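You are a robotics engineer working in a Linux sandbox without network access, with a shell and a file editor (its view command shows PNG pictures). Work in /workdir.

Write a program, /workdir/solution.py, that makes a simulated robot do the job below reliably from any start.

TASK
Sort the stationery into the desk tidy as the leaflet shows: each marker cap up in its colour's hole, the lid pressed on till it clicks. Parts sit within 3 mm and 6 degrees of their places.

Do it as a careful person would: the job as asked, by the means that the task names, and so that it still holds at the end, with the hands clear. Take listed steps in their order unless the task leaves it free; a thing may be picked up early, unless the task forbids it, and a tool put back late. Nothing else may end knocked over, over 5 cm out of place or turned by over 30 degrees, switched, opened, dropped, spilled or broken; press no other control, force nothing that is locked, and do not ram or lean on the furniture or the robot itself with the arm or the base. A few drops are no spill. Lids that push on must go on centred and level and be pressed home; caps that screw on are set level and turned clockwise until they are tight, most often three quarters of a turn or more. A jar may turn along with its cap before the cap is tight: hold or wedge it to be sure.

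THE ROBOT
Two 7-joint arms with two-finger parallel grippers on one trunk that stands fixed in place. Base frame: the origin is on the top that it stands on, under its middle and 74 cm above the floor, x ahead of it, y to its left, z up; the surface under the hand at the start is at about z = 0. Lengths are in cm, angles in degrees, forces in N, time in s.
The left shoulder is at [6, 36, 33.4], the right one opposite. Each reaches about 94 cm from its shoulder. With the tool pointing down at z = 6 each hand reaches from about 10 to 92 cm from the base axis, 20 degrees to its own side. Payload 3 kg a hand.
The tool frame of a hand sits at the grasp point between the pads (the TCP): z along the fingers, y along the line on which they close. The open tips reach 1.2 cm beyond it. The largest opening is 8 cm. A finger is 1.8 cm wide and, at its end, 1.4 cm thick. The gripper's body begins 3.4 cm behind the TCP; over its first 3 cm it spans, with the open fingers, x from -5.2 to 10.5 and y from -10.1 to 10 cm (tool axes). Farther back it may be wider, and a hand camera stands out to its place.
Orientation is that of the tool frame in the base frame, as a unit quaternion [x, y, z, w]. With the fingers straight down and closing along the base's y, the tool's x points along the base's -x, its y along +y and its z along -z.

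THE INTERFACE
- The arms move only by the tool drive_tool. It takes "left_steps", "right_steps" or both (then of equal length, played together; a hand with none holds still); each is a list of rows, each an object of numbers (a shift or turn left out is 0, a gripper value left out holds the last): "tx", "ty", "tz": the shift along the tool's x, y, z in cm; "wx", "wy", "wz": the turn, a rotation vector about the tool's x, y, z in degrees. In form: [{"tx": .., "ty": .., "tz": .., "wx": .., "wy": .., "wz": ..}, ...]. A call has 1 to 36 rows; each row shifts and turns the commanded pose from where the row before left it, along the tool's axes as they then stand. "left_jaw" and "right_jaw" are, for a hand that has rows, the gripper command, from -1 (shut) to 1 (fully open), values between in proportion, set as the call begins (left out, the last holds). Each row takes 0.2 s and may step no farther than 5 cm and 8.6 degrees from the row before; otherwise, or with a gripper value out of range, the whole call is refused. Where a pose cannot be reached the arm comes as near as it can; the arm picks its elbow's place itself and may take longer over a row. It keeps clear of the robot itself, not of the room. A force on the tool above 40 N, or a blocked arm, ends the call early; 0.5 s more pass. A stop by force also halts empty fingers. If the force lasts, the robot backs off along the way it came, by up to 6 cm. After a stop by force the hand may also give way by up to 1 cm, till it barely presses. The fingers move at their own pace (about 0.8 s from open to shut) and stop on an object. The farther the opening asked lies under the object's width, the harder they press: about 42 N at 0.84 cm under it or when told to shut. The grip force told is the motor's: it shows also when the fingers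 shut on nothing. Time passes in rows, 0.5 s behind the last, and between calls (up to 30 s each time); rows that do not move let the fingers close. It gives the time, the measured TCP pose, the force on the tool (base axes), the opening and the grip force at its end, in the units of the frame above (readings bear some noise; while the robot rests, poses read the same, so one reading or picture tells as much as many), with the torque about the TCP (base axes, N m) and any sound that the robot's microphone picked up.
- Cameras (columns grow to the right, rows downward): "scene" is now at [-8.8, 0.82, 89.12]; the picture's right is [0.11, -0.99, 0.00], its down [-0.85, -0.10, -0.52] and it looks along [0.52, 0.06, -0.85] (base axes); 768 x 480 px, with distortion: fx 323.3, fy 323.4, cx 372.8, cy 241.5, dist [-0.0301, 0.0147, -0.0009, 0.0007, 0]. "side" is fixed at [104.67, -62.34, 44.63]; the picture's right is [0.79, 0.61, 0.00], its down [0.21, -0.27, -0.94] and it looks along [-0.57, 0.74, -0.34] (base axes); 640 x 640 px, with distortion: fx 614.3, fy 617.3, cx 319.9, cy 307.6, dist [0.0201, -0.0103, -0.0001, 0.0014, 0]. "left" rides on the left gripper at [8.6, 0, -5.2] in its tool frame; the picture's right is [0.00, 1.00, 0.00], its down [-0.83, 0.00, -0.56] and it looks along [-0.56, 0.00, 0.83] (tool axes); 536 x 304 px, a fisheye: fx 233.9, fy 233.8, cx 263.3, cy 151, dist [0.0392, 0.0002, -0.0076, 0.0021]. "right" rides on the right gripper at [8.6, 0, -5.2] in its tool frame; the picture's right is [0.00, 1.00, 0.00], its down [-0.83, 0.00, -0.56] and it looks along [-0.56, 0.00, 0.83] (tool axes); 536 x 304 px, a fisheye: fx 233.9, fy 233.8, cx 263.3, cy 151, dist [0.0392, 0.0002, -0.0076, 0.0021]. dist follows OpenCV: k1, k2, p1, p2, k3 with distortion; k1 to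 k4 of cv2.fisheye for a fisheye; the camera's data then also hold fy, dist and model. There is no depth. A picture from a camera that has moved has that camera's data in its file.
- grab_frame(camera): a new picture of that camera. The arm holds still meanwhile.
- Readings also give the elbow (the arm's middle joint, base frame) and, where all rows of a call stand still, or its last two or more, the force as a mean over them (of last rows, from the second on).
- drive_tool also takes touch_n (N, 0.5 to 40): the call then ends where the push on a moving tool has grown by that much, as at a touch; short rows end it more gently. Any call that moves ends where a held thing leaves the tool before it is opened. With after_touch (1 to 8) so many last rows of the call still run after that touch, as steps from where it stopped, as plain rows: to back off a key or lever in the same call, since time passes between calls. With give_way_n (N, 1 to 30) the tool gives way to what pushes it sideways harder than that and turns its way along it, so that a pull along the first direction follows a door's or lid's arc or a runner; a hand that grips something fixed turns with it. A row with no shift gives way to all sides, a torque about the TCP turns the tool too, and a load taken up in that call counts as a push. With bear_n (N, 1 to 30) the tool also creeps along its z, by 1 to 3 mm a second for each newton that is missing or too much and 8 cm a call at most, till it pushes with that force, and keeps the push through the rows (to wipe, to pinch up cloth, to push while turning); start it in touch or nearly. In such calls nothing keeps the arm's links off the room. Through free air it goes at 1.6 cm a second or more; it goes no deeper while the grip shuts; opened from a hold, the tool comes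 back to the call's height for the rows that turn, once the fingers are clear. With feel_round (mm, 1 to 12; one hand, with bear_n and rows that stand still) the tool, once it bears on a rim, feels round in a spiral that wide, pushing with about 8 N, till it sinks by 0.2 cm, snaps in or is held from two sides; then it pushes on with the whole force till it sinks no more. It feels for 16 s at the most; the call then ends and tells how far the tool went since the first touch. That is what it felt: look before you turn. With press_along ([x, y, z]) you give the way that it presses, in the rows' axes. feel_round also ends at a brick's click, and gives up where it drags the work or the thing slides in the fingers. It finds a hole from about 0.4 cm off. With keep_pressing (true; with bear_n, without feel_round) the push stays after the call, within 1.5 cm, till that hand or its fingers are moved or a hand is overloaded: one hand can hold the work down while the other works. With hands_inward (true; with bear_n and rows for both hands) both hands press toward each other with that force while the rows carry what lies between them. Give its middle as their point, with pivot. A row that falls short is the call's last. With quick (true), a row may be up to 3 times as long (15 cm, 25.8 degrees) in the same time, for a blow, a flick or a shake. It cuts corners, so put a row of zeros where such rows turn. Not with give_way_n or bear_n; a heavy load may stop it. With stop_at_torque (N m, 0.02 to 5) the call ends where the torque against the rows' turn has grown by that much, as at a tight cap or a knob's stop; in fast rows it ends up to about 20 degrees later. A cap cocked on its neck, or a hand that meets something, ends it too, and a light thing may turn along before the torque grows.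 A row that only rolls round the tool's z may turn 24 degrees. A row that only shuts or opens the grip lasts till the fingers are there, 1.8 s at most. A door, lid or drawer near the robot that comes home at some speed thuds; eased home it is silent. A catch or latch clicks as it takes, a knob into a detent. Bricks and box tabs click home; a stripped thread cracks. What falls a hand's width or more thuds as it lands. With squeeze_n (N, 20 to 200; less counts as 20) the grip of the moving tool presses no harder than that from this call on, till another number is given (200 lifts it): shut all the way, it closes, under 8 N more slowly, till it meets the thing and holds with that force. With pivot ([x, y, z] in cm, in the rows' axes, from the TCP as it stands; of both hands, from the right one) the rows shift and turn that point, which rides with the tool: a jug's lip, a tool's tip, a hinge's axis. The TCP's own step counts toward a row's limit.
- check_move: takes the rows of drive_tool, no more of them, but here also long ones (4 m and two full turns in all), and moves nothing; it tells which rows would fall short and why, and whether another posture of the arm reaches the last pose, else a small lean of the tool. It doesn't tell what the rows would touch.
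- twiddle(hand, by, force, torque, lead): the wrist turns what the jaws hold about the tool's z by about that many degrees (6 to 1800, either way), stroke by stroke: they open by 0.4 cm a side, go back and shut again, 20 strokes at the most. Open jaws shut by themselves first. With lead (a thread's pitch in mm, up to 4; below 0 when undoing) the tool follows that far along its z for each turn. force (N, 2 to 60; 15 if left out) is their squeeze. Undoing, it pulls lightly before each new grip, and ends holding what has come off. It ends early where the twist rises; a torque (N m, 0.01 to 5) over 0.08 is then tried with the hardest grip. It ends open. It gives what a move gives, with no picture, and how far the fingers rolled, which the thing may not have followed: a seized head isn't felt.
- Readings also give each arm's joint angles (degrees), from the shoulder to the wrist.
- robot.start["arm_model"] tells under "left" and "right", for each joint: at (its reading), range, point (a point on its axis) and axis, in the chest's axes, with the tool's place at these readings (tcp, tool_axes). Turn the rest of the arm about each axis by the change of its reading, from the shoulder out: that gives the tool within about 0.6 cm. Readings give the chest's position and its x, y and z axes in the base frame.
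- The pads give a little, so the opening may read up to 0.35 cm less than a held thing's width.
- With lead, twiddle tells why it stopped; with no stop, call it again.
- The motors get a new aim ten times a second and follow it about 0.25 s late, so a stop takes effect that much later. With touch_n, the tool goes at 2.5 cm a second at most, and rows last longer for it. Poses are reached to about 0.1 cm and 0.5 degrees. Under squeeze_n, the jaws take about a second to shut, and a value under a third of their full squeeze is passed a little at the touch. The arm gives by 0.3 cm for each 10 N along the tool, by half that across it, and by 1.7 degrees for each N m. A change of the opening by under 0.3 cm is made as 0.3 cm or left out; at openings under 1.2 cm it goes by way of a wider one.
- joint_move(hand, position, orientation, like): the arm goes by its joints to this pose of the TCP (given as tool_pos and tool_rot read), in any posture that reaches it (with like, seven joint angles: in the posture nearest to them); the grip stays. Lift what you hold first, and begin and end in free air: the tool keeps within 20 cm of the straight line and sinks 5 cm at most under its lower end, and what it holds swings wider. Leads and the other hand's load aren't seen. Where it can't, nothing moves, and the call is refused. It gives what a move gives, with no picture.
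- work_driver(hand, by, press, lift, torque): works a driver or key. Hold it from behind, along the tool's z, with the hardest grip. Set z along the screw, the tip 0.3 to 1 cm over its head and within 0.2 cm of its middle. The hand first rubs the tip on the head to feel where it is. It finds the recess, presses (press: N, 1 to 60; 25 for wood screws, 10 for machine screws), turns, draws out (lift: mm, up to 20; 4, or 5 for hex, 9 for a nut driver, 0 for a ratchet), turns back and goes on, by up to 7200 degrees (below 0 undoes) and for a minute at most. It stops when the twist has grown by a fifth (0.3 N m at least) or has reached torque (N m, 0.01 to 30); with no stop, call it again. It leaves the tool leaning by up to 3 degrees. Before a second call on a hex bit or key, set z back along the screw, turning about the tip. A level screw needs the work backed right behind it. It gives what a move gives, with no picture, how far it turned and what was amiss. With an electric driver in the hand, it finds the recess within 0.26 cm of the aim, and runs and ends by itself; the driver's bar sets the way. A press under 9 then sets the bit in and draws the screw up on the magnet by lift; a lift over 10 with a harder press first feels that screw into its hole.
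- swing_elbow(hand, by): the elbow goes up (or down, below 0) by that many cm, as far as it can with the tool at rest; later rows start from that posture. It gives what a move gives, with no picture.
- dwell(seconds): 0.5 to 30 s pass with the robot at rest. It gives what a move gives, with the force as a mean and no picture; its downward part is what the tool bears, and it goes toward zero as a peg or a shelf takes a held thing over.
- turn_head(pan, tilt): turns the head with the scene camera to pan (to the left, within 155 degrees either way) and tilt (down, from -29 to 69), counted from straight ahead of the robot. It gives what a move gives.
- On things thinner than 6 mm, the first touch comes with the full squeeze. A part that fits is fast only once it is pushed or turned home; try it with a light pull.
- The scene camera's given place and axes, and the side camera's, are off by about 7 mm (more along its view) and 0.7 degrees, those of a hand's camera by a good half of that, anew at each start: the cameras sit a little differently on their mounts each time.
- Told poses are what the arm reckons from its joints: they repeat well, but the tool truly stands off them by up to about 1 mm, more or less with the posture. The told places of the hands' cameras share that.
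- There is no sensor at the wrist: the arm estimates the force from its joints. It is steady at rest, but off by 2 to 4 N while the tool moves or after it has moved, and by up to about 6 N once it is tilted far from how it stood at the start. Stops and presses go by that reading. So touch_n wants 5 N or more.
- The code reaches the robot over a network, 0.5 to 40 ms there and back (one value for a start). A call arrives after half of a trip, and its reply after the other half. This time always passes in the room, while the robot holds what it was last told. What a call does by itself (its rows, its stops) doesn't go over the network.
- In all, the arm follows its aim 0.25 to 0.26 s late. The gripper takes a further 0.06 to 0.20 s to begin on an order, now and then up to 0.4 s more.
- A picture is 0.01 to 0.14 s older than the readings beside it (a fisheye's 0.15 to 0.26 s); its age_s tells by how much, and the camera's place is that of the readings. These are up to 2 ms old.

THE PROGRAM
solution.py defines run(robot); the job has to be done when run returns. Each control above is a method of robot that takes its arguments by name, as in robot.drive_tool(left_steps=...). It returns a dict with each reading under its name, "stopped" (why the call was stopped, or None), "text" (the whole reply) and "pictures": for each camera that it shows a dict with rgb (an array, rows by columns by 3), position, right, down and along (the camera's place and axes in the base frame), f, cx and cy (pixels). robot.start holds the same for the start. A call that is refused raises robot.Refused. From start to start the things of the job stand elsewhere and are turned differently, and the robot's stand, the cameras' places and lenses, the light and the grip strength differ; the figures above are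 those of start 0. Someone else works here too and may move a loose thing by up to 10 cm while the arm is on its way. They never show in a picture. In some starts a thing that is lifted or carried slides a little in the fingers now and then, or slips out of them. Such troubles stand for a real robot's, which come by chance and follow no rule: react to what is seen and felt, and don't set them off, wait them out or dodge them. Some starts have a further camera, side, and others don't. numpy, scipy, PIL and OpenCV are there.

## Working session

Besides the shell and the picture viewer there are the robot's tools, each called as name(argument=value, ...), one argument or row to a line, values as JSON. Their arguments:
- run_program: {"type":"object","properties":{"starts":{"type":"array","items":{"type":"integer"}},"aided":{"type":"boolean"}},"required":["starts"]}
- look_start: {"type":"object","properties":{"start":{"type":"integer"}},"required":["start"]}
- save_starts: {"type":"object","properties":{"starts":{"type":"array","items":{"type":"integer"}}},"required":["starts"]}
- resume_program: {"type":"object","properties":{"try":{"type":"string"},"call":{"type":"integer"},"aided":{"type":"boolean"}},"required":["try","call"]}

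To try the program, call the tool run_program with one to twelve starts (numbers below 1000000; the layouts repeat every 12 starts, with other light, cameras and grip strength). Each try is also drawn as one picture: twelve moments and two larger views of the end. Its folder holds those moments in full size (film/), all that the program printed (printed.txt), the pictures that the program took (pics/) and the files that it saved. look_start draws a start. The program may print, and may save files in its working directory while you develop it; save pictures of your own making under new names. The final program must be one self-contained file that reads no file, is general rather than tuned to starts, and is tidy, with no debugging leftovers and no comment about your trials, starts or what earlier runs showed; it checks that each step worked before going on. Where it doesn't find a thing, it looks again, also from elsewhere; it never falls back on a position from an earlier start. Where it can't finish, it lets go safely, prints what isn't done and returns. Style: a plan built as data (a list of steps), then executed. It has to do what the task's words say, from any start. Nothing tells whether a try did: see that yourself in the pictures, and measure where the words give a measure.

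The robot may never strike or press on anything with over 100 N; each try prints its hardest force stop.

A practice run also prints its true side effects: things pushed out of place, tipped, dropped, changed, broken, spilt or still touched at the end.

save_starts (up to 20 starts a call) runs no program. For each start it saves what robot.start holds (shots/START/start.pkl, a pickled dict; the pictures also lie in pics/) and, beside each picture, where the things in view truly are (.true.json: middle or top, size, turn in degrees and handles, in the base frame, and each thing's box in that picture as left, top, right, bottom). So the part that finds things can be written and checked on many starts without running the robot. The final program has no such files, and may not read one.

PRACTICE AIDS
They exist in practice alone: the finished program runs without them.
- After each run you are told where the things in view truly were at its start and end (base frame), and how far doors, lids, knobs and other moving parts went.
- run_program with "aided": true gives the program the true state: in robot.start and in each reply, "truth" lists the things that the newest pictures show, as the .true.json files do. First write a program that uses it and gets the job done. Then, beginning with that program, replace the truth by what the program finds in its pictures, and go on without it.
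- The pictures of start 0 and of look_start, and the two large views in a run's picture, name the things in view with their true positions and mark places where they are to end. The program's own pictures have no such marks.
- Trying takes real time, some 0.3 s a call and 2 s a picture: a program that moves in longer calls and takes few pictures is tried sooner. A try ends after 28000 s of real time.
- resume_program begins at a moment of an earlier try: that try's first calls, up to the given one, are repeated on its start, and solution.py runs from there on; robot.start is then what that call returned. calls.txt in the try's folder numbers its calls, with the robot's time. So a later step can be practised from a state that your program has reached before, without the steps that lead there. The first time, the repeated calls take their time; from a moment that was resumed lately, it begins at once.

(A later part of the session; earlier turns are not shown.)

```bash
cd /workdir && cat src/30_chain.py src/35_hand.py src/40_plan.py
```

```text
# ---------------------------------------------------------------- the arms


class Chain:
    """The kinematics of one arm."""

    EASY = np.array([0.0, 15.0, 0.0, 105.0, 0.0, 70.0, -45.0])
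    STIFFNESS = np.array([0.4, 0.3, 1.0, 0.1, 0.5, 0.3, 0.05])

    def __init__(self, model, chest):
        self.zero = np.array(model["at"], float)
        self.low, self.high = np.array(model["range"], float).T
        self.points = apply(chest, model["point"])
        self.axes = unit(model["axis"]) @ chest[:3, :3].T
        self.tool = chest @ frame(Rotation.from_matrix(np.transpose(model["tool_axes"])).as_matrix(), model["tcp"])
        self.postures = {}

    def links(self, joints):
        """How each link has moved from where it stood in the model."""
        T, moved = np.eye(4), []
        for point, axis, angle in zip(self.points, self.axes, np.radians(joints - self.zero)):
            R = cv2.Rodrigues(axis * angle)[0]
            T = T @ frame(R, point - R @ point)
            moved.append(T)
        return np.array(moved)

    def pose(self, joints):
        return self.links(joints)[-1] @ self.tool

    def margin(self, joints):
        return np.minimum(joints - self.low, self.high - joints).min()

    def solve(self, goal, joints, rounds=60):
        """Easy joint angles for a pose of the tool, found from the given ones; None if there are none."""
        for count in range(rounds):
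            links = self.links(joints)
            now = links[-1] @ self.tool
            miss = np.r_[(goal[:3, 3] - now[:3, 3]) / 30, cv2.Rodrigues(goal[:3, :3] @ now[:3, :3].T)[0].ravel()]
            axes = np.einsum("kij,kj->ki", links[:, :3, :3], self.axes)
            points = np.einsum("kij,kj->ki", links[:, :3, :3], self.points) + links[:, :3, 3]
            J = np.c_[np.cross(axes, now[:3, 3] - points) / 30, axes].T
            over = np.maximum(joints - self.high + 25, 0) + np.minimum(joints - self.low - 25, 0)
            pull = -np.radians(self.STIFFNESS * (joints - self.EASY) + 8 * over)
            softness = 1 / (self.STIFFNESS + 8 * (over != 0) + 0.5)
            back = softness[:, None] * J.T @ np.linalg.inv(J * softness @ J.T + 1e-4 * np.eye(6))
            drift = softness * pull - back @ J @ (softness * pull) if count < rounds - 6 else 0 * pull
            if np.abs(miss).max() < 2e-3 and np.abs(drift).max() < 0.01:
                return joints
            step = np.degrees(back @ miss + drift)
            joints = np.clip(joints + step / max(1, np.abs(step).max() / 20), self.low + 2, self.high - 2)
        return None

    def effort(self, joints):
        """How awkward a posture is: far from the easy one, near a joint's end, or reaching across the trunk."""
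        across = max(0, abs(joints[0]) - 42) / 2.5
        return (self.STIFFNESS * (joints - self.EASY) ** 2).sum() / 1000 + max(0, 15 - self.margin(joints)) / 3 + across

    def posture(self, goal):
        """The easiest joint angles for a pose of the tool; None if it is out of reach."""
        key = goal.round(1).tobytes()
        if key not in self.postures:
            found = [self.solve(goal, np.array([0, 15, 0, 105, roll, 70, spin], float))
                     for roll, spin in ((0, -45), (0, 60), (0, -150), (80, 0), (-80, -45))]
            self.postures[key] = min((joints for joints in found if joints is not None), key=self.effort, default=None)
        return self.postures[key]

    def limbs(self, joints):
        """Points along the middle of the forearm and the wrist."""
        links = self.links(joints)
        elbow, wrist, flange = (apply(links[k], self.points[k]) for k in (3, 5, 6))
        return np.vstack([np.linspace(elbow, wrist, 6), np.linspace(wrist, flange, 3)])
class Trouble(Exception):
    """Something went otherwise than meant; the step looks again and starts over."""


class Hand:
    """One arm with its gripper and its camera."""

    SQUEEZE, TOUCH = 25, 6

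    def __init__(self, robot, side):
        self.robot, self.side, self.sign = robot, side, 1 if side == "left" else -1
        chest = frame(np.transpose(robot.start["chest axes"]), robot.start["chest position"])
        self.chain = Chain(robot.start["arm_model"][side], chest)
        self.mount, self.load, self.grasp, self.clicked = np.eye(4), None, None, False
        self.fingers = Thing("fingers", FINGERS, self, np.eye(4))
        self.read(robot.start)
        self.lens = inverse(self.pose) @ View(robot.start["pictures"][side], self).told

    def read(self, reply):
        self.pose = frame(Rotation.from_quat(reply[self.side + "_tool_rot"]).as_matrix(), reply[self.side + "_tool_pos"])
        self.joints = np.array(reply[self.side + "_joint angles"], float)
        self.opening = reply[self.side + "_opening"]

    def call(self, control, **arguments):
        """Use one of the robot's controls. True if it ended at a touch that was asked for."""
        try:
            reply = control(**arguments)
        except self.robot.Refused as refusal:
            raise Trouble(refusal) from None
        self.read(reply)
        heard = [line for line in reply["text"].splitlines() if line.startswith("heard")]
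        self.clicked |= any("snap" in line or "click" in line for line in heard)
        if reply["stopped"] and "as much as was asked" not in reply["stopped"]:
            raise Trouble(reply["stopped"])
        return bool(reply["stopped"])

    def nudge(self, twist):
        self.mount = self.mount @ from_twist(twist)

    def picture(self):
        return View(self.robot.grab_frame(camera=self.side)["pictures"][self.side], self)

    def drive(self, poses, step=3.0, rest=1, opening=None, **options):
        """Go through poses in straight pieces. True if it ended at a touch that was asked for."""
        rows, at = [], self.pose
        for pose in poses:
            distance, angle = gap(at, pose)
            count = int(max(1, np.ceil(distance / step), np.ceil(angle / 8)))
            for ahead in [blend(at, pose, (k + 1) / count) for k in range(count)]:
                twist, at = to_twist(inverse(at) @ ahead), ahead
                rows.append(dict(zip(("tx", "ty", "tz", "wx", "wy", "wz"), [*twist[:3].tolist(), *np.degrees(twist[3:]).tolist()])))
        rows += [{"tx": 0.0}] * rest
        if opening is not None:
            options[self.side + "_jaw"] = float(np.clip(opening / 4 - 1, -1, 1))
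        return any(self.call(self.robot.drive_tool, **{self.side + "_steps": rows[first:first + 36]}, **options)
                   for first in range(0, len(rows), 36))

    def settle(self, pose):
        for _ in range(5):
            distance, angle = gap(self.pose, pose)
            if distance < 0.04 and angle < 0.3:
                return
            self.drive([pose if angle > 0.3 else frame(self.pose[:3, :3], pose[:3, 3])], step=1.5, rest=2)
        if distance > 0.3 or angle > 1.5:
            raise Trouble("the arm doesn't get to its pose")

    def feel(self, pose, step=0.25):
        """Go slowly toward a pose; True if something was touched on the way."""
        return self.drive([pose], step, rest=2, touch_n=self.TOUCH)

    def jaws(self, opening):
        self.drive([], rest=8 if opening == 0 else 6, opening=opening, squeeze_n=self.SQUEEZE)

    def holds(self):
        """Whether the fingers stand as far apart as the grasp is wide."""
        return abs(self.opening - self.grasp.width) < np.clip(self.grasp.width / 3, 0.12, 0.4)

    def drop(self):
        """Note that the load is no longer held."""
        thing, self.load = self.load, None
        thing.pose, thing.hand = self.pose @ thing.grip, None

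    def back_off(self, opening):
        self.jaws(opening)
        self.drive([self.pose @ shift(z=-2.5)], 0.8, rest=0)
        self.drive([self.pose @ shift(z=-4.5)], 2.0, rest=2)

    def repose(self, pose, joints):
        """Take another posture, high in free air."""
        orientation = Rotation.from_matrix(pose[:3, :3]).as_quat().tolist()
        self.call(self.robot.joint_move, hand=self.side, position=pose[:3, 3].tolist(), orientation=orientation, like=joints.tolist())

    def press(self):
        """Push along the fingers, harder and harder, till something clicks."""
        for force in (20, 30):
            if not self.clicked:
                self.drive([], rest=12, bear_n=force)
        if not self.clicked:
            self.drive([self.pose @ shift(z=1.3)], 0.05, touch_n=36)
        return self.clicked

    def aim(self, point, yaw, pitch, distance):
        """The pose of the tool that has a point in the middle of the picture."""
        camera = turn(Z, yaw) @ DOWN @ turn(Y, pitch) @ self.lens
        return shift(*(np.asarray(point) - distance * camera[:3, 2] - camera[:3, 3])) @ camera @ inverse(self.lens)
# ---------------------------------------------------------------- the plan


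@dataclass(frozen=True, eq=False)
class Grasp:
    pose: np.ndarray     # of the tool, in the thing's frame
    width: float         # of the thing between the pads
    wide: float          # the opening on the way in
    loose: float         # the opening that lets go
    cost: float = 0.0


@dataclass(frozen=True, eq=False)
class Step:
    thing: str
    parent: str          # what it goes into
    place: np.ndarray    # its pose in the parent's frame
    grasps: list
    depth: float         # how far it sinks into the parent
    fall: float = 0.0    # from how high it may be let go where the hand can't follow it down
    slack: float = 0.4   # how far from the middle of its place it may be seen
    press: bool = False  # whether it is pressed till it clicks
    sights: tuple = (shift(z=-4),)  # from where, in the tool's frame, the hand sees the place past what it holds
    recheck: tuple = ()  # earlier things that are looked at again after this step


def from_above(places, yaws, *widths, cost=0.0):
    """Grasps with the tool pointing down; at a yaw of 0 it closes along the thing's y."""
    return [Grasp(shift(*place) @ turn(Z, yaw) @ DOWN, *widths, cost + (place is not places[0])) for place in places for yaw in yaws]


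POT = ([grasp for y in (3.63, -3.63) for grasp in from_above([(0, y, 8.0)], (0, 180), 0.3, 2.6, 1.6)]
       + [grasp for x in (3.63, -3.63) for grasp in from_above([(x, 0, 8.0)], (90, 270), 0.3, 2.6, 1.6)]
       + from_above([(0, 0, 8.0)], (0, 90, 180, 270), 7.6, 8, 8, cost=4))
GRID = from_above([(0, 0, 3.95)], (0, 90, 180, 270), 0.93, 3, 2.5)
MARKER = [Grasp(turn(Z, spin) @ frame(np.transpose([Z, X, Y]), (0, -0.4, 11.35)), 1.65, 3.2, 2.2) for spin in np.arange(0, 360, 22.5)]
CASE = [grasp for y in (4.475, -4.475) for grasp in from_above([(0, y, 3.5)], (0, 180), 0.28, 2.4, 1.4)]
DIVIDER = from_above([(0, 0, 3.5)], (90, 270), 0.2, 1.9, 1.3)
MEMO = (from_above([(0, 0, 2.05), (0, 1.8, 2.05), (0, -1.8, 2.05)], (90, 270), 5.05, 6.4, 6)
        + from_above([(0, 0, 2.05)], (0, 180), 7.55, 8, 8, cost=3))
CLIP = from_above([(0, -2.5, 1.5)], (90, 270), 4.05, 5.4, 5) + from_above([(0, 0, 1.2)], (0, 180), 7.0, 8, 8, cost=3)
LID = from_above([(0, 0, 2.55)], (0, 180), 1.36, 3.2, 3)

MARKERS = ("green marker", "blue marker", "red marker", "black marker")

PLAN = [
    Step("pot", "base", shift(-11.8, 0, 1.0), POT, depth=0.8),
    Step("grid", "pot", shift(z=6.8), GRID, depth=2.2, slack=0.27),
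    *(Step(name, "grid", shift(*HOLES[name.split()[0]], -6.4), MARKER, depth=9.0, sights=(shift(z=-10) @ turn(Y, -30),),
           recheck=MARKERS if name == MARKERS[-1] else ()) for name in MARKERS),
    Step("case", "base", shift(5.2, 0, 1.0), CASE, depth=0.8),
    Step("first divider", "case", shift(-3.76, 0, 0.4), DIVIDER, depth=4.2, fall=2.8),
    Step("second divider", "case", shift(3.76, 0, 0.4), DIVIDER, depth=4.2, fall=2.8),
    Step("first memo block", "case", shift(z=0.4), MEMO, depth=4.2, fall=4.0, slack=0.27),
    Step("second memo block", "case", shift(z=2.1), MEMO, depth=2.5, fall=4.0, slack=0.27),
    Step("pink clip", "case", shift(-6.9, 0, 0.4), CLIP, depth=4.2, fall=4.8, slack=0.27),
    Step("green clip", "case", shift(6.9, 0, 0.4), CLIP, depth=4.2, fall=4.8, slack=0.27),
    Step("lid", "case", shift(z=3.8), LID, depth=0.8, press=True, sights=(shift(0, 9, -4), shift(0, -9, -4)), recheck=MARKERS),
]

# Where each hand's camera looks at first: x, y from the middle of that hand's half, yaw, pitch, distance.
SURVEY = [(57, 15, 0, 30, 34), (57, 0, 0, 30, 34), (57, -13, 0, 24, 34), (52, -10, 60, 10, 26),
          (51, -6, -85, 28, 25), (36, -12, -170, 0, 30), (46, 6, -170, 0, 28)]
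HALVES = {"left": 33.0, "right": -7.0}
```

```bash
cd /workdir && cat src/50_job.py
```

```text
# ---------------------------------------------------------------- carrying it out

CLOSE = spread(0.1, 0.08, 0.15, 0.15)
HELD = np.r_[0.15, 0.02, 0.05, np.radians([0.7, 0.15, 0.15])]
SLID = np.r_[0.5, 0.02, 0.5, np.radians([0.7, 7, 0.3])]
BACK = shift(z=-7)
NUDGES = [(0, 0), (0, 0), (0, 0.2), (0, -0.2), (0.2, 0), (-0.2, 0), (0, 0.45), (0, -0.45)]


class Job:
    def __init__(self, robot):
        self.robot, self.room = robot, Room()
        self.hands = [Hand(robot, side) for side in HALVES]
        self.busy, self.shunned = self.hands[0], []

    # ------------------------------------------------------------ moving

    def park(self, hand):
        place = shift(57, 3 + 48 * hand.sign, 32) @ DOWN
        if gap(hand.pose, place)[0] > 1:
            self.travel(hand, place)

    def use(self, hand):
        """Make room for a hand: the other one goes aside."""
        for other in self.hands:
            if other is not hand:
                self.busy = other
                self.park(other)
        self.busy = hand

    def route(self, hand, goal):
        """The lowest way to a pose that is clear: straight up, over by the joints, straight down."""
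        final = hand.chain.posture(goal)
        if final is None:
            raise Trouble("a pose is out of reach")
        load = (hand.load, hand.load.grip) if hand.load else ()
        hull = np.vstack([hand_body(8)[1], *([apply(hand.load.grip, hand.load.shape.hull)] if load else [])])
        ways = []
        for height in np.arange(max(hand.pose[2, 3], goal[2, 3]), 48, 2.5):
            ends = [shift(z=height - pose[2, 3]) @ pose for pose in (hand.pose, goal)]
            first, last = hand.chain.solve(ends[0], hand.joints, 8), hand.chain.solve(ends[1], final)
            if first is None:
                first = hand.chain.solve(ends[0], hand.joints)
            if first is None or last is None:
                continue
            postures = np.linspace(first, last, 2 + int(np.abs(last - first).max() / 4))
            poses = [ends[0], *(hand.chain.pose(joints) for joints in postures[1:-1]), ends[1]]
            room = min(min(self.room.clearance(pose, hand.opening, *load), self.room.elbow_room(hand.chain.limbs(joints)) + 1,
                           apply(pose, hull)[:, 2].min() - 4.5) for pose, joints in zip(poses, postures))
            ways.append((room, poses, last))
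            if room > 2:
                break
        if not ways:
            raise Trouble("there is no way to a pose")
        return max(ways, key=lambda way: way[0])[1:]

    def travel(self, hand, goal):
        poses, joints = self.route(hand, goal)
        hand.drive(poses[:1], 2.5, rest=0)
        hand.drive(poses[1:-1:2] + poses[-1:], 3.0 if hand.load else 4.0)
        if np.abs(hand.joints - joints).max() > 30 or gap(hand.pose, poses[-1])[0] > 1:
            high = shift(z=max(0, (34 if hand.load else 26) - poses[-1][2, 3])) @ poses[-1]
            hand.drive([shift(z=high[2, 3] - hand.pose[2, 3]) @ hand.pose])
            hand.repose(high, joints)
        hand.drive([goal], 2.0, rest=2)

    # ------------------------------------------------------------ looking

    def tidy(self):
        """The base with all that has been put into it."""
        return [self.room["base"], *self.riders(self.room["base"])]

    def riders(self, thing):
        return [rider for child in self.room.known() if child.parent is thing for rider in [child, *self.riders(child)]]

    def look(self, hand):
        """A picture, with the camera's place trued on the tidy."""
        view = hand.picture()
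        self.room.align(view, self.tidy(), CLOSE, CLOSE)
        return view

    def look_from(self, hand, pose):
        self.use(hand)
        self.travel(hand, pose)
        return hand.picture()

    def sweep(self):
        """Pictures of the whole bench: those from straight above, and the others."""
        above, aslant = [], []
        for hand in self.hands:
            for x, y, yaw, pitch, distance in SURVEY:
                pose = hand.aim((x, HALVES[hand.side] + hand.sign * y, 0), hand.sign * yaw, pitch, distance)
                if hand.chain.posture(pose) is not None and not hand.load:
                    (aslant if yaw else above).append(self.look_from(hand, pose))
        return above, aslant

    def circle(self, point, distance=24, pitch=22):
        """Pictures of a place from three sides; the less the pitch, the more aslant."""
        hand = min(self.hands, key=lambda hand: (hand.load is not None, abs(HALVES[hand.side] - point[1])))
        poses = [hand.aim(point, hand.sign * yaw, pitch, distance) for yaw in (0, -80, -160)]
        return [self.look_from(hand, pose) for pose in poses if self.effort(hand, pose) < 10]

    def relocate(self, thing, chart, stands, doubt):
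        """Search a chart for a thing; what stands in it goes along."""
        before, riders = thing.pose, self.riders(thing)
        poses = [rider.pose for rider in riders]
        for rider in riders:
            rider.pose = None
        found = self.room.search(thing, chart, stands, doubt)
        if found and doubt is FREE:
            self.room.rest(thing, chart.views)
        if not found and riders:
            thing.pose = before
        for rider, pose in zip(riders, poses):
            rider.pose = thing.pose @ inverse(before) @ pose
        return found

    def find(self, thing, near=None, views=None):
        """Look for a thing: round a place if there is one, else or then all over the bench."""
        stands = [shift(z=z) @ rest for rest in thing.shape.rests for z in (0, BOARD, 2.2)]
        if near is not None:
            chart = Chart(views or self.circle([*near[:2], 2]), near[:2] - 18, near[:2] + 18)
            if self.relocate(thing, chart, stands, FREE):
                return
        if not self.relocate(thing, Chart(sum(self.sweep(), []), *BENCH), stands, FREE):
            raise Trouble(f"the {thing.name} isn't to be seen")

    def review(self, point):
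        """Look round a place anew, for the tidy and the loose things there."""
        views = self.circle([*point[:2], 2])
        for thing in self.room.known():
            if not thing.hand and not thing.parent and thing.name not in ("holder", "leaflet"):
                edges, _, count = self.room.support(thing, views)
                if np.linalg.norm(thing.middle[:2] - point[:2]) < 20 and count > 30 and edges < SURE:
                    self.find(thing, thing.middle, views)

    # ------------------------------------------------------------ choosing

    def seats(self, step):
        """The poses in which a thing is in its place."""
        parent = self.room[step.parent].like(self.room["base"].pose)
        return [parent @ step.place @ spin for spin in self.room[step.thing].shape.spins]

    def error(self, step):
        """How far a thing is from its place, and by what angle."""
        thing = self.room[step.thing]
        seat = min(self.seats(step), key=lambda seat: gap(seat, thing.pose)[1])
        angle = lean(inverse(seat) @ thing.pose) if thing.shape.turns > 4 else gap(seat, thing.pose)[1]
        return np.linalg.norm(thing.middle - apply(seat, thing.shape.middle)), angle

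    def headroom(self, step, tool, grasp):
        """How far above a pose the hand has to stay to be clear, shut and opened, and how clear it is on its way down."""
        height, least, skip = step.depth + 1, 5.0, [self.room[step.thing]]
        for lower in np.linspace(height, 0, 1 + int(height / (0.1 if step.fall else 1.0))):
            room = min(self.room.clearance(shift(z=lower) @ tool, opening, skip=skip) for opening in (grasp.width, grasp.loose))
            if room < 0.13:
                break
            height, least = lower, min(least, room)
        return height, least

    def effort(self, hand, tool):
        joints = hand.chain.posture(tool)
        if joints is None or hand.chain.margin(joints) < 4:
            return np.inf
        room = self.room.elbow_room(hand.chain.limbs(joints))
        return hand.chain.effort(joints) + 2 * max(0, 2 - room) + 20 * (room < 0)

    def ways_in(self, step, hand, grasp, grip):
        """What each way of setting a held thing in its place costs, and the seat that it ends in."""
        ways = []
        for count, seat in enumerate(self.seats(step)):
            tool = seat @ inverse(grip)
            cost = self.effort(hand, tool)
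            if cost < np.inf:
                height, room = self.headroom(step, tool, grasp)
                if height <= step.fall:
                    ways.append((cost + height + (0 if height else 2 * max(0, 1 - room)), count))
        return ways

    def choose(self, step):
        """The hand and the grasp that suit a step best."""
        thing, choices = self.room[step.thing], []
        for grasp in step.grasps:
            tool = thing.pose @ grasp.pose
            if tool[2, 2] > 0.3 or apply(tool, hand_body(grasp.wide)[1])[:, 2].min() < apply(thing.pose, thing.shape.hull)[:, 2].min() - 0.15:
                continue
            room = min(self.room.clearance(tool @ shift(z=-back), grasp.wide, skip=[thing]) for back in (0, 2, 4.5, 7))
            for hand in self.hands if room > 0 else ():
                cost = grasp.cost + self.effort(hand, tool) + 5 * max(0, 0.8 - room) + 4 * self.shunned.count((hand, grasp))
                if cost < min((choice[0] for choice in choices), default=np.inf):
                    choices += [(cost + more, hand, grasp) for more, _ in self.ways_in(step, hand, grasp, inverse(grasp.pose))]
        if not choices:
            raise Trouble(f"there is no way to take the {thing.name} to its place")
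        return min(choices, key=lambda choice: choice[0])[1:]

    # ------------------------------------------------------------ handling

    def approach(self, step):
        """Bring a hand to where it sees the thing ahead of its fingers; gives the hand and the pose in which it takes it."""
        thing = self.room[step.thing]
        for _ in range(4):
            if thing.pose is None:
                self.find(thing)
            hand, grasp = self.choose(step)
            self.use(hand)
            hand.grasp = grasp
            hand.drive([], opening=grasp.wide)
            self.travel(hand, thing.pose @ grasp.pose @ BACK)
            view, middle, before = self.look(hand), thing.middle, thing.pose
            stand = shift(*-before[:2, 3]) @ before
            if not self.relocate(thing, Chart([view], middle[:2] - 13, middle[:2] + 13), [stand], LEVEL):
                self.find(thing, middle)
                continue
            thing.pose = thing.like(before)
            distance, angle = gap(before, thing.pose)
            if distance < 0.8 and angle < 6:
                return hand, view.drift @ thing.pose @ grasp.pose
        raise Trouble(f"the {thing.name} isn't where it was seen")

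    def pick(self, step, hand, tool):
        thing, grasp = self.room[step.thing], hand.grasp
        hand.drive([tool @ shift(z=-2.5)], 2.0)
        hand.settle(tool @ shift(z=-2.5))
        grounded = apply(tool, [0, 0, 1.2])[2] < apply(thing.pose, thing.shape.hull)[:, 2].min() + 0.15
        if hand.feel(tool @ shift(z=0.3 * grounded), 0.3):
            hand.drive([hand.pose @ shift(z=-0.1)])
        short = apply(inverse(hand.pose), tool[:3, 3])[2]
        if short < 0.5:
            hand.jaws(0)
        if short >= 0.5 or not hand.holds():
            self.shunned.append((hand, grasp))
            hand.back_off(grasp.wide)
            raise Trouble(f"the fingers didn't get hold of the {thing.name}")
        way = 5 * Z
        if self.room[step.parent].pose is not None and self.error(step)[0] < 1.5:
            way = (step.depth + 1.5) * thing.pose[:3, 2]
        thing.grip = thing.first_grip = shift(z=short) @ inverse(grasp.pose)
        thing.origin = thing.pose
        thing.hand, thing.parent, hand.load = hand, None, thing
        hand.drive([shift(*1.2 * unit(way)) @ hand.pose], 0.4, rest=0)
        hand.drive([shift(*way) @ hand.pose], 1.5)

    def line_up(self, step, hand):
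        """See how the thing sits in the hand, and that the tidy still stands where it stood; gives the picture."""
        thing, parent, view = hand.load, self.room[step.parent], self.look(hand)
        fits = []
        for doubt, bias in ((HELD, 0.12), (SLID, 0)):
            thing.grip = thing.first_grip
            fits.append((self.room.refine(thing, [view], doubt) + bias, thing.grip))
        thing.grip = max(fits, key=lambda fit: fit[0])[1]
        edges, _, counts = np.transpose([self.room.support(part, [view]) for part in self.tidy()])
        view.trued = counts.sum() > 25
        if view.trued and np.average(edges, weights=counts) < 0.55:
            raise Trouble("the tidy isn't where it was")
        self.room.fit({parent: spread(0.07, 0.005, 0.05, 0.7)}, [view], [parent], (3, 2))
        return view

    def put(self, step):
        thing = self.room[step.thing]
        hand, hover, drift = thing.hand, max(step.depth, step.fall) + 1, np.eye(4)
        ways = self.ways_in(step, hand, hand.grasp, thing.grip)
        if not ways:
            self.put_back(hand)
            raise Trouble(f"the {thing.name} can't be set in as it was held")
        seat = self.seats(step)[min(ways)[1]]
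        sights = [shift(z=hover) @ seat @ inverse(thing.grip) @ sight for sight in step.sights]
        self.use(hand)
        self.travel(hand, min(sights, key=lambda pose: self.effort(hand, pose) - self.room.clearance(pose, 2, thing, thing.grip)))
        for nudge in NUDGES:
            for _ in range(3):
                view = self.line_up(step, hand)
                drift = view.drift if view.trued else drift
                seat = min(self.seats(step), key=lambda other: gap(other, seat)[1])
                tool = seat @ inverse(thing.grip)
                goal = drift @ seat @ shift(*nudge) @ inverse(thing.grip)
                distance, angle = gap(hand.pose, shift(z=hover) @ goal)
                hand.settle(shift(z=hover) @ goal)
                if distance < 0.3 and angle < 1.5:
                    break
            height, hand.clicked = min(self.headroom(step, tool, hand.grasp)[0], step.fall), False
            if self.lower(step, hand, goal, height) and (not step.press or hand.press()):
                break
            hand.drive([shift(z=hover) @ goal], 1.5, rest=2)
        else:
            raise Trouble(f"the {thing.name} doesn't go in")
        hand.drop()
        thing.pose = seat
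        hand.back_off(hand.grasp.loose)

    def lower(self, step, hand, tool, height):
        """Lower a thing into its place, or to a height above it; False if it is held up."""
        if height:
            touched = hand.feel(shift(z=height) @ tool, 0.3)
        else:
            touched = step.depth > 2 and hand.feel(shift(z=1) @ tool, 0.4)
            touched = touched or hand.feel(shift(z=-0.25) @ tool, 0.2)
        return not touched or hand.pose[2, 3] - tool[2, 3] < (height + 0.3 if height else min(0.7, step.depth / 2))

    def put_back(self, hand):
        """Set the load down where it was taken from."""
        thing = hand.load
        tool = thing.origin @ inverse(thing.grip)
        self.use(hand)
        self.travel(hand, shift(z=3) @ tool)
        self.set_down(hand, shift(z=-0.3) @ tool)

    def set_down(self, hand, tool):
        hand.feel(tool)
        hand.drop()
        hand.back_off(hand.grasp.loose)

    def seated(self, step, views):
        """Whether the pictures show a thing in its place."""
        thing = self.room[step.thing]
        self.room.refine(thing, views, spread(0.2, 0.2, 1.5, 2))
        merit = self.room.rest(thing, views, self.seats(step)[0], [shift()], 0.15)
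        distance, angle = self.error(step)
        return merit > SURE and distance < step.slack and angle < 4.5

    def inspect(self, step, views):
        """Make sure that a thing is in its place, if need be from more sides; if it isn't, find where it is."""
        thing = self.room[step.thing]
        pose, thing.parent = thing.pose, self.room[step.parent]
        if views and self.seated(step, views):
            return True
        thing.pose = pose
        top = apply(pose, thing.shape.hull)[:, 2].max()
        views = self.circle([*thing.middle[:2], top], 17, 22 if top < 8 else 0)
        for view in views:
            self.room.align(view, [part for part in self.tidy() if part is not thing], CLOSE, CLOSE)
        if self.seated(step, views):
            return True
        thing.parent = None
        if self.room.refine(thing, views, spread(0.5, 0.5, 5, 6)) < SURE + 0.1:
            self.find(thing, thing.middle, views)
        return False

    def recover(self, step):
        """After a trouble: get the hand clear and look round the place anew."""
        hand, thing = self.busy, self.room[step.thing]
        hand.drive([], rest=3)
        if hand.load and not hand.holds():
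            hand.drop()
            hand.jaws(hand.grasp.loose)
            hand.drive([shift(z=6) @ hand.pose], 1.5)
            near, thing.pose = thing.middle, None
            self.find(thing, near)
        else:
            hand.drive([shift(z=4) @ hand.pose], 1.5)
            if self.room["base"].pose is not None:
                self.review(self.room["base"].middle if thing.hand or thing.pose is None else thing.middle)

    def do(self, step):
        """Carry out one step; True if its thing is in its place after it."""
        thing, troubled = self.room[step.thing], False
        for _ in range(6):
            try:
                if troubled:
                    self.recover(step)
                troubled = False
                if self.room["base"].pose is None:
                    self.room.survey(*self.sweep())
                if self.room["base"].pose is None:
                    raise Trouble("the base isn't to be seen")
                if not thing.hand and thing.pose is not None and self.error(step)[0] < 0.5 and self.inspect(step, []):
                    return True
                if not thing.hand:
                    self.pick(step, *self.approach(step))
                self.put(step)
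                if self.inspect(step, [self.look(self.busy)]):
                    return True
                print(f"{step.thing}: not in its place")
            except Trouble as trouble:
                print(f"{step.thing}: {trouble}")
                troubled = True
        return False

    def recheck(self, names):
        """Look at things that were done before, and do over what has been upset."""
        steps, views = [step for step in PLAN if step.thing in names], []
        with contextlib.suppress(Trouble):
            views = self.circle(self.room["grid"].middle + 3 * Z, 18, 0) if steps else []
        for view in views:
            self.room.align(view, self.tidy(), CLOSE, CLOSE)
        return all([self.seated(step, views) or self.do(step) for step in steps])

    def finish(self):
        """Let go of what is still held, and take both hands away."""
        for hand in self.hands:
            with contextlib.suppress(Trouble):
                if hand.load:
                    self.put_back(hand)
            with contextlib.suppress(Trouble):
                if hand.load:
                    self.set_down(hand, shift(z=-hand.pose[2, 3]) @ hand.pose)
            with contextlib.suppress(Trouble):
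                self.park(hand)

    def run(self):
        left = list(PLAN)
        try:
            while left and self.do(left[0]) and self.recheck(left[0].recheck):
                left.pop(0)
        finally:
            self.finish()
            print("Not done: " + ", ".join(step.thing for step in left) if left else "Everything is in its place.")


def run(robot):
    Job(robot).run()
```

```bash
cd /workdir && cat dev/wrap.py dev/build.py dev/lg.sh dev/sub.py dev/st.py dev/t9.py dev/t20.py; ls runs | tail -30
```

```text
# ======================================================================== practice log
import time as _time, pickle as _pickle, traceback as _tb
np.set_printoptions(precision=2, suppress=True, linewidth=220)
_log = open('log.txt', 'w'); _S = dict(truth={}, t=0, calls=0, pic=0, all={})
def L(*a): print('%4d %6.1f' % (_S['calls'], _S['t']), *a, file=_log, flush=True)
def _fmt(T): return 'None' if T is None else '%s y%.1f l%.1f' % (T[:3, 3].round(2), heading(T), lean(T))
_NAMES = {'bamboo base':'base','mesh pot':'pot','marker grid':'grid','frosted case':'case','frosted lid':'lid','slotted block':'holder','big pink clip':'pink clip','big green clip':'green clip','memo block':'block','divider':'divider'}
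def _truth(thing):
    c = [t for t in _S['truth'] if (_NAMES.get(t['name'], t['name'].replace(' flipchart', '')) in (thing.name, thing.name.split()[-1]))]
    if not c or (thing.pose is None and not thing.hand): return ''
    P = thing.hand.pose @ thing.grip if thing.hand else thing.pose
    m = apply(P, thing.shape.middle - ([0, 0, .3] if 'clip' in thing.name else 0))
    t = min(c, key=lambda t: np.linalg.norm(m - t['centre'])); per = 360 / thing.shape.turns if 'marker' not in thing.name else 360
    return 'TRUE d%s dy%.1f tilt%s' % ((m - t['centre']).round(2), (heading(P) - t['yaw'] + per / 2) % per - per / 2, t['tilt'])
class _Robot:
    def __init__(s, r): s.r = r; s.start = r.start; s.Refused = r.Refused
    def __getattr__(s, n):
        def f(**k):
            r = getattr(s.r, n)(**k); _S['calls'] += 1; _S['t'] = r.get('time', _S['t'])
            if n == 'grab_frame' and 'truth' in r: _S['truth'] = r['truth']
            if n == 'joint_move': L('   joint_move', k['hand'], np.array(k['like']))
            heard = [l for l in r['text'].split('\n') if l.startswith('heard')]
            if r.get('stopped') or heard:
                h = 'left' if 'left_steps' in k or k.get('hand') == 'left' else 'right'
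                L('   stop', 'touch' if 'asked' in (r.get('stopped') or '') else (r.get('stopped') or '')[:160], heard, r.get(h + '_tool_pos'), r.get(h + '_wrist_force'), r.get(h + '_opening'), r.get(h + '_joint angles') if 'asked' not in (r.get('stopped') or 'asked') else '')
            return r
        return f
def _wrap(cls, name, after=None, before=None):
    f = getattr(cls, name)
    def g(s, *a, **k):
        if before: before(s, *a, **k)
        r = f(s, *a, **k)
        if after: after(s, r, *a, **k)
        return r
    setattr(cls, name, g)
def _overlay(room, v, name, things=None):
    im = cv2.resize(np.clip(v.image * 1.15, 0, 255).astype(np.uint8)[..., ::-1], None, fx=1.5, fy=1.5, interpolation=cv2.INTER_CUBIC)
    for s in room.sights([v], things or room.known(), 3):
        for p, m, t in zip(s.pixel, *s.misses()):
            q = np.rint((p + .5) * 1.5 - .5).astype(int); im[q[1]:q[1] + 2, q[0]:q[0] + 2] = (0, 255, 0) if t > .3 and abs(m) < 1.2 else (0, 255, 255) if t > .3 else (0, 0, 255)
    cv2.imwrite('o%03d_%s.jpg' % (_S['calls'], name.replace(' ', '')), im)
_states = []
def _pic(s, r):
    _S['view'] = r; room = _S['job'].room
    _states.append(dict(call=_S['calls'], side=s.side, opening=s.opening, mount=s.mount, tool=s.pose, truth=_S['truth'], step=_S.get('step'),
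        things={n: (t.pose, t.hand and t.hand.side, t.grip, t.first_grip, t.parent and t.parent.name) for n, t in room.things.items()}))
_wrap(Hand, 'picture', _pic)
_wrap(Hand, 'jaws', lambda s, r, o: L('   jaws', o, s.opening, s.pose[:3, 3]))
def _tr(s, r, t, *a): _S['trials'] = [(round(float(x[0]), 2), round(float(x[1]), 2)) for x in r]
_wrap(Room, 'trials', _tr)
_wrap(Room, 'search', lambda s, r, t, *a, **k: L('  search', t.name, r, _fmt(t.pose), _S['trials'], _truth(t)))
_D = [1, 1, 1, 57, 57, 57]
_wrap(Room, 'survey', lambda s, r, a, b: ([L('mount', v.hand.side, to_twist(v.hand.mount) * _D) for v in (a[0], a[-1])], [L('  found', t.name, _fmt(t.pose), '' if t.pose is None else round(s.merit(t, a + b), 2), _truth(t)) for t in s.things.values()]))
_wrap(Job, 'choose', lambda s, r, st, *a: L(' choose', st.thing, r[0].side, st.grasps.index(r[1]), r[0].chain.posture(s.room[st.thing].pose @ r[1].pose).round()))
_wrap(Job, 'route', lambda s, r, h, g: _S.update(route=r))
_wrap(Job, 'travel', lambda s, r, h, g: L('   travel', h.side, g[:3, 3], 'via %.0f' % _S['route'][0][-1][2, 3], h.joints.round().astype(int), 'dev %d' % np.abs(h.joints - h.chain.posture(g)).max(), 'elbow %.1f' % s.room.elbow_room(h.chain.limbs(h.joints))))
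_wrap(Job, 'approach', lambda s, r, st, *a: (L(' approach', _fmt(s.room[st.thing].pose), to_twist(_S['view'].offset) * _D, _truth(s.room[st.thing])), _overlay(s.room, _S['view'], 'pre' + st.thing)))
def _lu(s, r, st, hand):
    t = hand.load; p = s.room[st.parent]
    L('  line_up grip', to_twist(t.grip @ hand.grasp.pose) * _D, np.round(s.room.support(t, [r]), 2), _truth(t), '| parent', np.round(s.room.support(p, [r]), 2), _truth(p), 'off', to_twist(r.offset) * _D); _overlay(s.room, r, 'hover' + st.thing)
_wrap(Job, 'line_up', _lu)
_wrap(Job, 'lower', lambda s, r, st, h, tool, height: L('  lower', r, 'height %.2f' % height, h.pose[:3, 3] - tool[:3, 3]))
def _ins(s, r, st, views):
    t = s.room[st.thing]; L(' seated', st.thing, r, np.round(s.error(st), 2), to_twist(inverse(min(s.seats(st), key=lambda p: gap(p, t.pose)[1])) @ t.pose) * _D, np.round(s.room.support(t, views), 2), _truth(t))
    if views: _overlay(s.room, views[-1], 'done' + st.thing)
_wrap(Job, 'seated', _ins)
_wrap(Job, 'do', before=lambda s, st: (L('=====', st.thing), _S.update(step=st.thing)))
_print = print; _LIMIT = 5
def print(*a, **k):
    _print(*a, **k)
    if 'file' not in k:
        L('PRINT', *a); _S['prints'] = _S.get('prints', 0) + 1
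        if _S['prints'] == _LIMIT: raise RuntimeError('enough')
def run(robot):
    t0 = _time.process_time()
    try: _S['job'] = Job(_Robot(robot)); _S['job'].run()
    except Exception: L(_tb.format_exc()); _print(_tb.format_exc()[-700:])
    _pickle.dump(_states, open('states.pkl', 'wb'))
    L('cpu', _time.process_time() - t0)
import glob,sys
parts=[open(f).read().strip('\n') for f in sorted(glob.glob('/workdir/src/*.py'))]
s=parts[0]+'\n\n'+'\n\n\n'.join(parts[1:])+'\n'
if 'dev' in sys.argv: s+=open('/workdir/dev/wrap.py').read()
for a in sys.argv[1:]:
    if a.endswith('.py'): s+=open(a).read()
compile(s,'solution.py','exec'); open('/workdir/solution.py','w').write(s); print(len(s.split('\n')),'lines')
# usage: lg.sh run from-pattern count [extra grep -v]
sed -n "/$2/,\$p" /workdir/runs/$1/log.txt | grep -v -E "${4:-travel}" | head -$3 | sed 's/  */ /g; s/\[ /[/g; s/ \]/]/g; s/-0\. /0 /g; s/0\. /0 /g' | cut -c1-${5:-250}
def sub(f,*pairs):
    f='/workdir/'+f; s=open(f).read()
    for a,b in zip(pairs[::2],pairs[1::2]):
        assert s.count(a)==1,(f,a,s.count(a))
        s=s.replace(a,b)
    open(f,'w').write(s)
def between(f,a,b,new):
    f='/workdir/'+f; s=open(f).read(); i=s.index(a); j=s.index(b,i) if b else len(s)
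    open(f,'w').write(s[:i]+new+s[j:])
exec(open('/workdir/dev/off.py').read())
class Run:
    def __init__(s,run):
        s.run='/workdir/runs/'+run; s.states=pickle.load(open(s.run+'/states.pkl','rb'))
        s.files=[f for f in sorted(glob.glob(s.run+'/pics/*.png')) if '/000_' not in f]
        assert len(s.files)==len(s.states),(len(s.files),len(s.states))
        s.hs=hands()
    def view(s,k,mount=None):
        st=s.states[k]; h=s.hs[st['side']]; h.mount=st['mount'] if mount is None else mount
        v=mkview(s.files[k],s.hs,st['opening']); v.tool=st['tool']; h.pose=st['tool']; return v
    def room(s,k):
        room=Room()
        for n,(pose,side,grip,first,parent) in s.states[k]['things'].items():
            t=room[n]; t.pose=pose; t.hand=side and s.hs[side]; t.grip=grip; t.first_grip=first; t.parent=parent and room[parent]
        return room
    def at(s,call): return min(range(len(s.states)),key=lambda k:abs(s.states[k]['call']-call))
    def survey(s):
        n=sum(st['things']['base'][0] is None for st in s.states); mounts={st['side']:st['mount'] for st in s.states[n:]}
        return [s.view(k,mounts.get(s.states[k]['side'])) for k in range(n)], s.room(n)
def crop(room,v,t,at=None,half=50,S=5,things=None):
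    c=v.project(apply(t.seen_from(v),[t.shape.middle if at is None else at]))[0].astype(int); B=half+200
    im=cv2.copyMakeBorder(v.rgb[...,::-1],B,B,B,B,0)[c[1]+200:c[1]+200+2*half,c[0]+200:c[0]+200+2*half]
    im=cv2.resize(im,None,fx=S,fy=S,interpolation=cv2.INTER_CUBIC); im=np.clip(im*1.4,0,255).astype(np.uint8)
    for s in room.sights([v],things or [t],3):
        for p,m,tt in zip(s.pixel,*s.misses()):
            q=np.rint((p-c+half+.5)*S-.5).astype(int); cv2.circle(im,tuple(q.tolist()),2,(0,255,0) if tt>.3 and abs(m)<1 else (0,255,255) if tt>.3 else (255,0,255),-1)
    return im
def tile(ims,cols,out='/tmp/m.jpg'):
    while len(ims)%cols: ims.append(np.zeros_like(ims[0]))
    cv2.imwrite(out,np.vstack([np.hstack(ims[i:i+cols]) for i in range(0,len(ims),cols)]))
exec(open('/workdir/dev/fake.py').read())
j=Job(R()); print(j.hands[0].chain.low,j.hands[0].chain.high)
for a in sys.argv[1:]:
    for n,P in pickle.load(open('/workdir/dev/room%s.pkl'%a,'rb')).items(): j.room[n].pose=P; j.room[n].parent=None
    print('==',a)
    for st in PLAN:
        t=j.room[st.thing]
        try: hand,g=j.choose(st)
        except Trouble as e: print(st.thing,e); continue
        cost,k=min(j.ways_in(st,hand,g,inverse(g.pose))); tool=j.seats(st)[k]@g.pose
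        print('%-18s %-5s g%-2d pick %s %.1f room %.1f put %s %.1f h%.1f'%(st.thing,hand.side,st.grasps.index(g),hand.chain.posture(t.pose@g.pose).round().astype(int),j.effort(hand,t.pose@g.pose),j.room.clearance(t.pose@g.pose,g.wide,skip=[t]),hand.chain.posture(tool).round().astype(int),cost,j.headroom(st,tool,g)[0]))
        if 'marker' in st.thing and len(sys.argv)==2:
            for h in j.hands:
                print('     ',h.side,'pick %.1f'%j.effort(h,t.pose@g.pose),[(round(heading(j.seats(st)[k]@g.pose@turn(Y,-90))),round(float(c),1)) for c,k in j.ways_in(st,h,g,inverse(g.pose))])
        t.pose=j.seats(st)[k]; t.parent=j.room[st.parent]
exec(open('/workdir/dev/st.py').read())
for n in sys.argv[1:]:
    r=Run(n)
    for step,nm in (('first memo block','memo'),('second memo block','memo'),('pink clip','pink'),('green clip','green clip')):
        out=[]
        for st in r.states:
            if st['step']!=step: continue
            c=[t for t in st['truth'] if t['name']=='frosted case']; x=[t for t in st['truth'] if nm in t['name']]
            if not c or not x: continue
            c=c[0]; x=[t for t in x if abs(t['centre'][0]-c['centre'][0])<2 and abs(t['centre'][1]-c['centre'][1])<9]
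            if x:
                t=max(x,key=lambda t:t['centre'][2]); out.append('%d %s y%g t%g tool%s'%(st['call'],(np.array(t['centre'])-c['centre']).round(1).tolist(),t['yaw'],t['tilt'],st['tool'][:2,3].round(2).tolist()))
        print(n[-3:],step,' | '.join(out[:4]))
008_start3
009_start120
009_start121
009_start122
009_start123
009_start124
009_start125
009_start126
009_start127
009_start128
009_start129
009_start130
009_start131
010_start132
010_start135
011_start132
011_start135
012_start133
012_start134
013_start133
013_start134
014_start135
014_start136
015_start137
015_start138
015_start139
015_start140
015_start141
015_start147
016_start147
```

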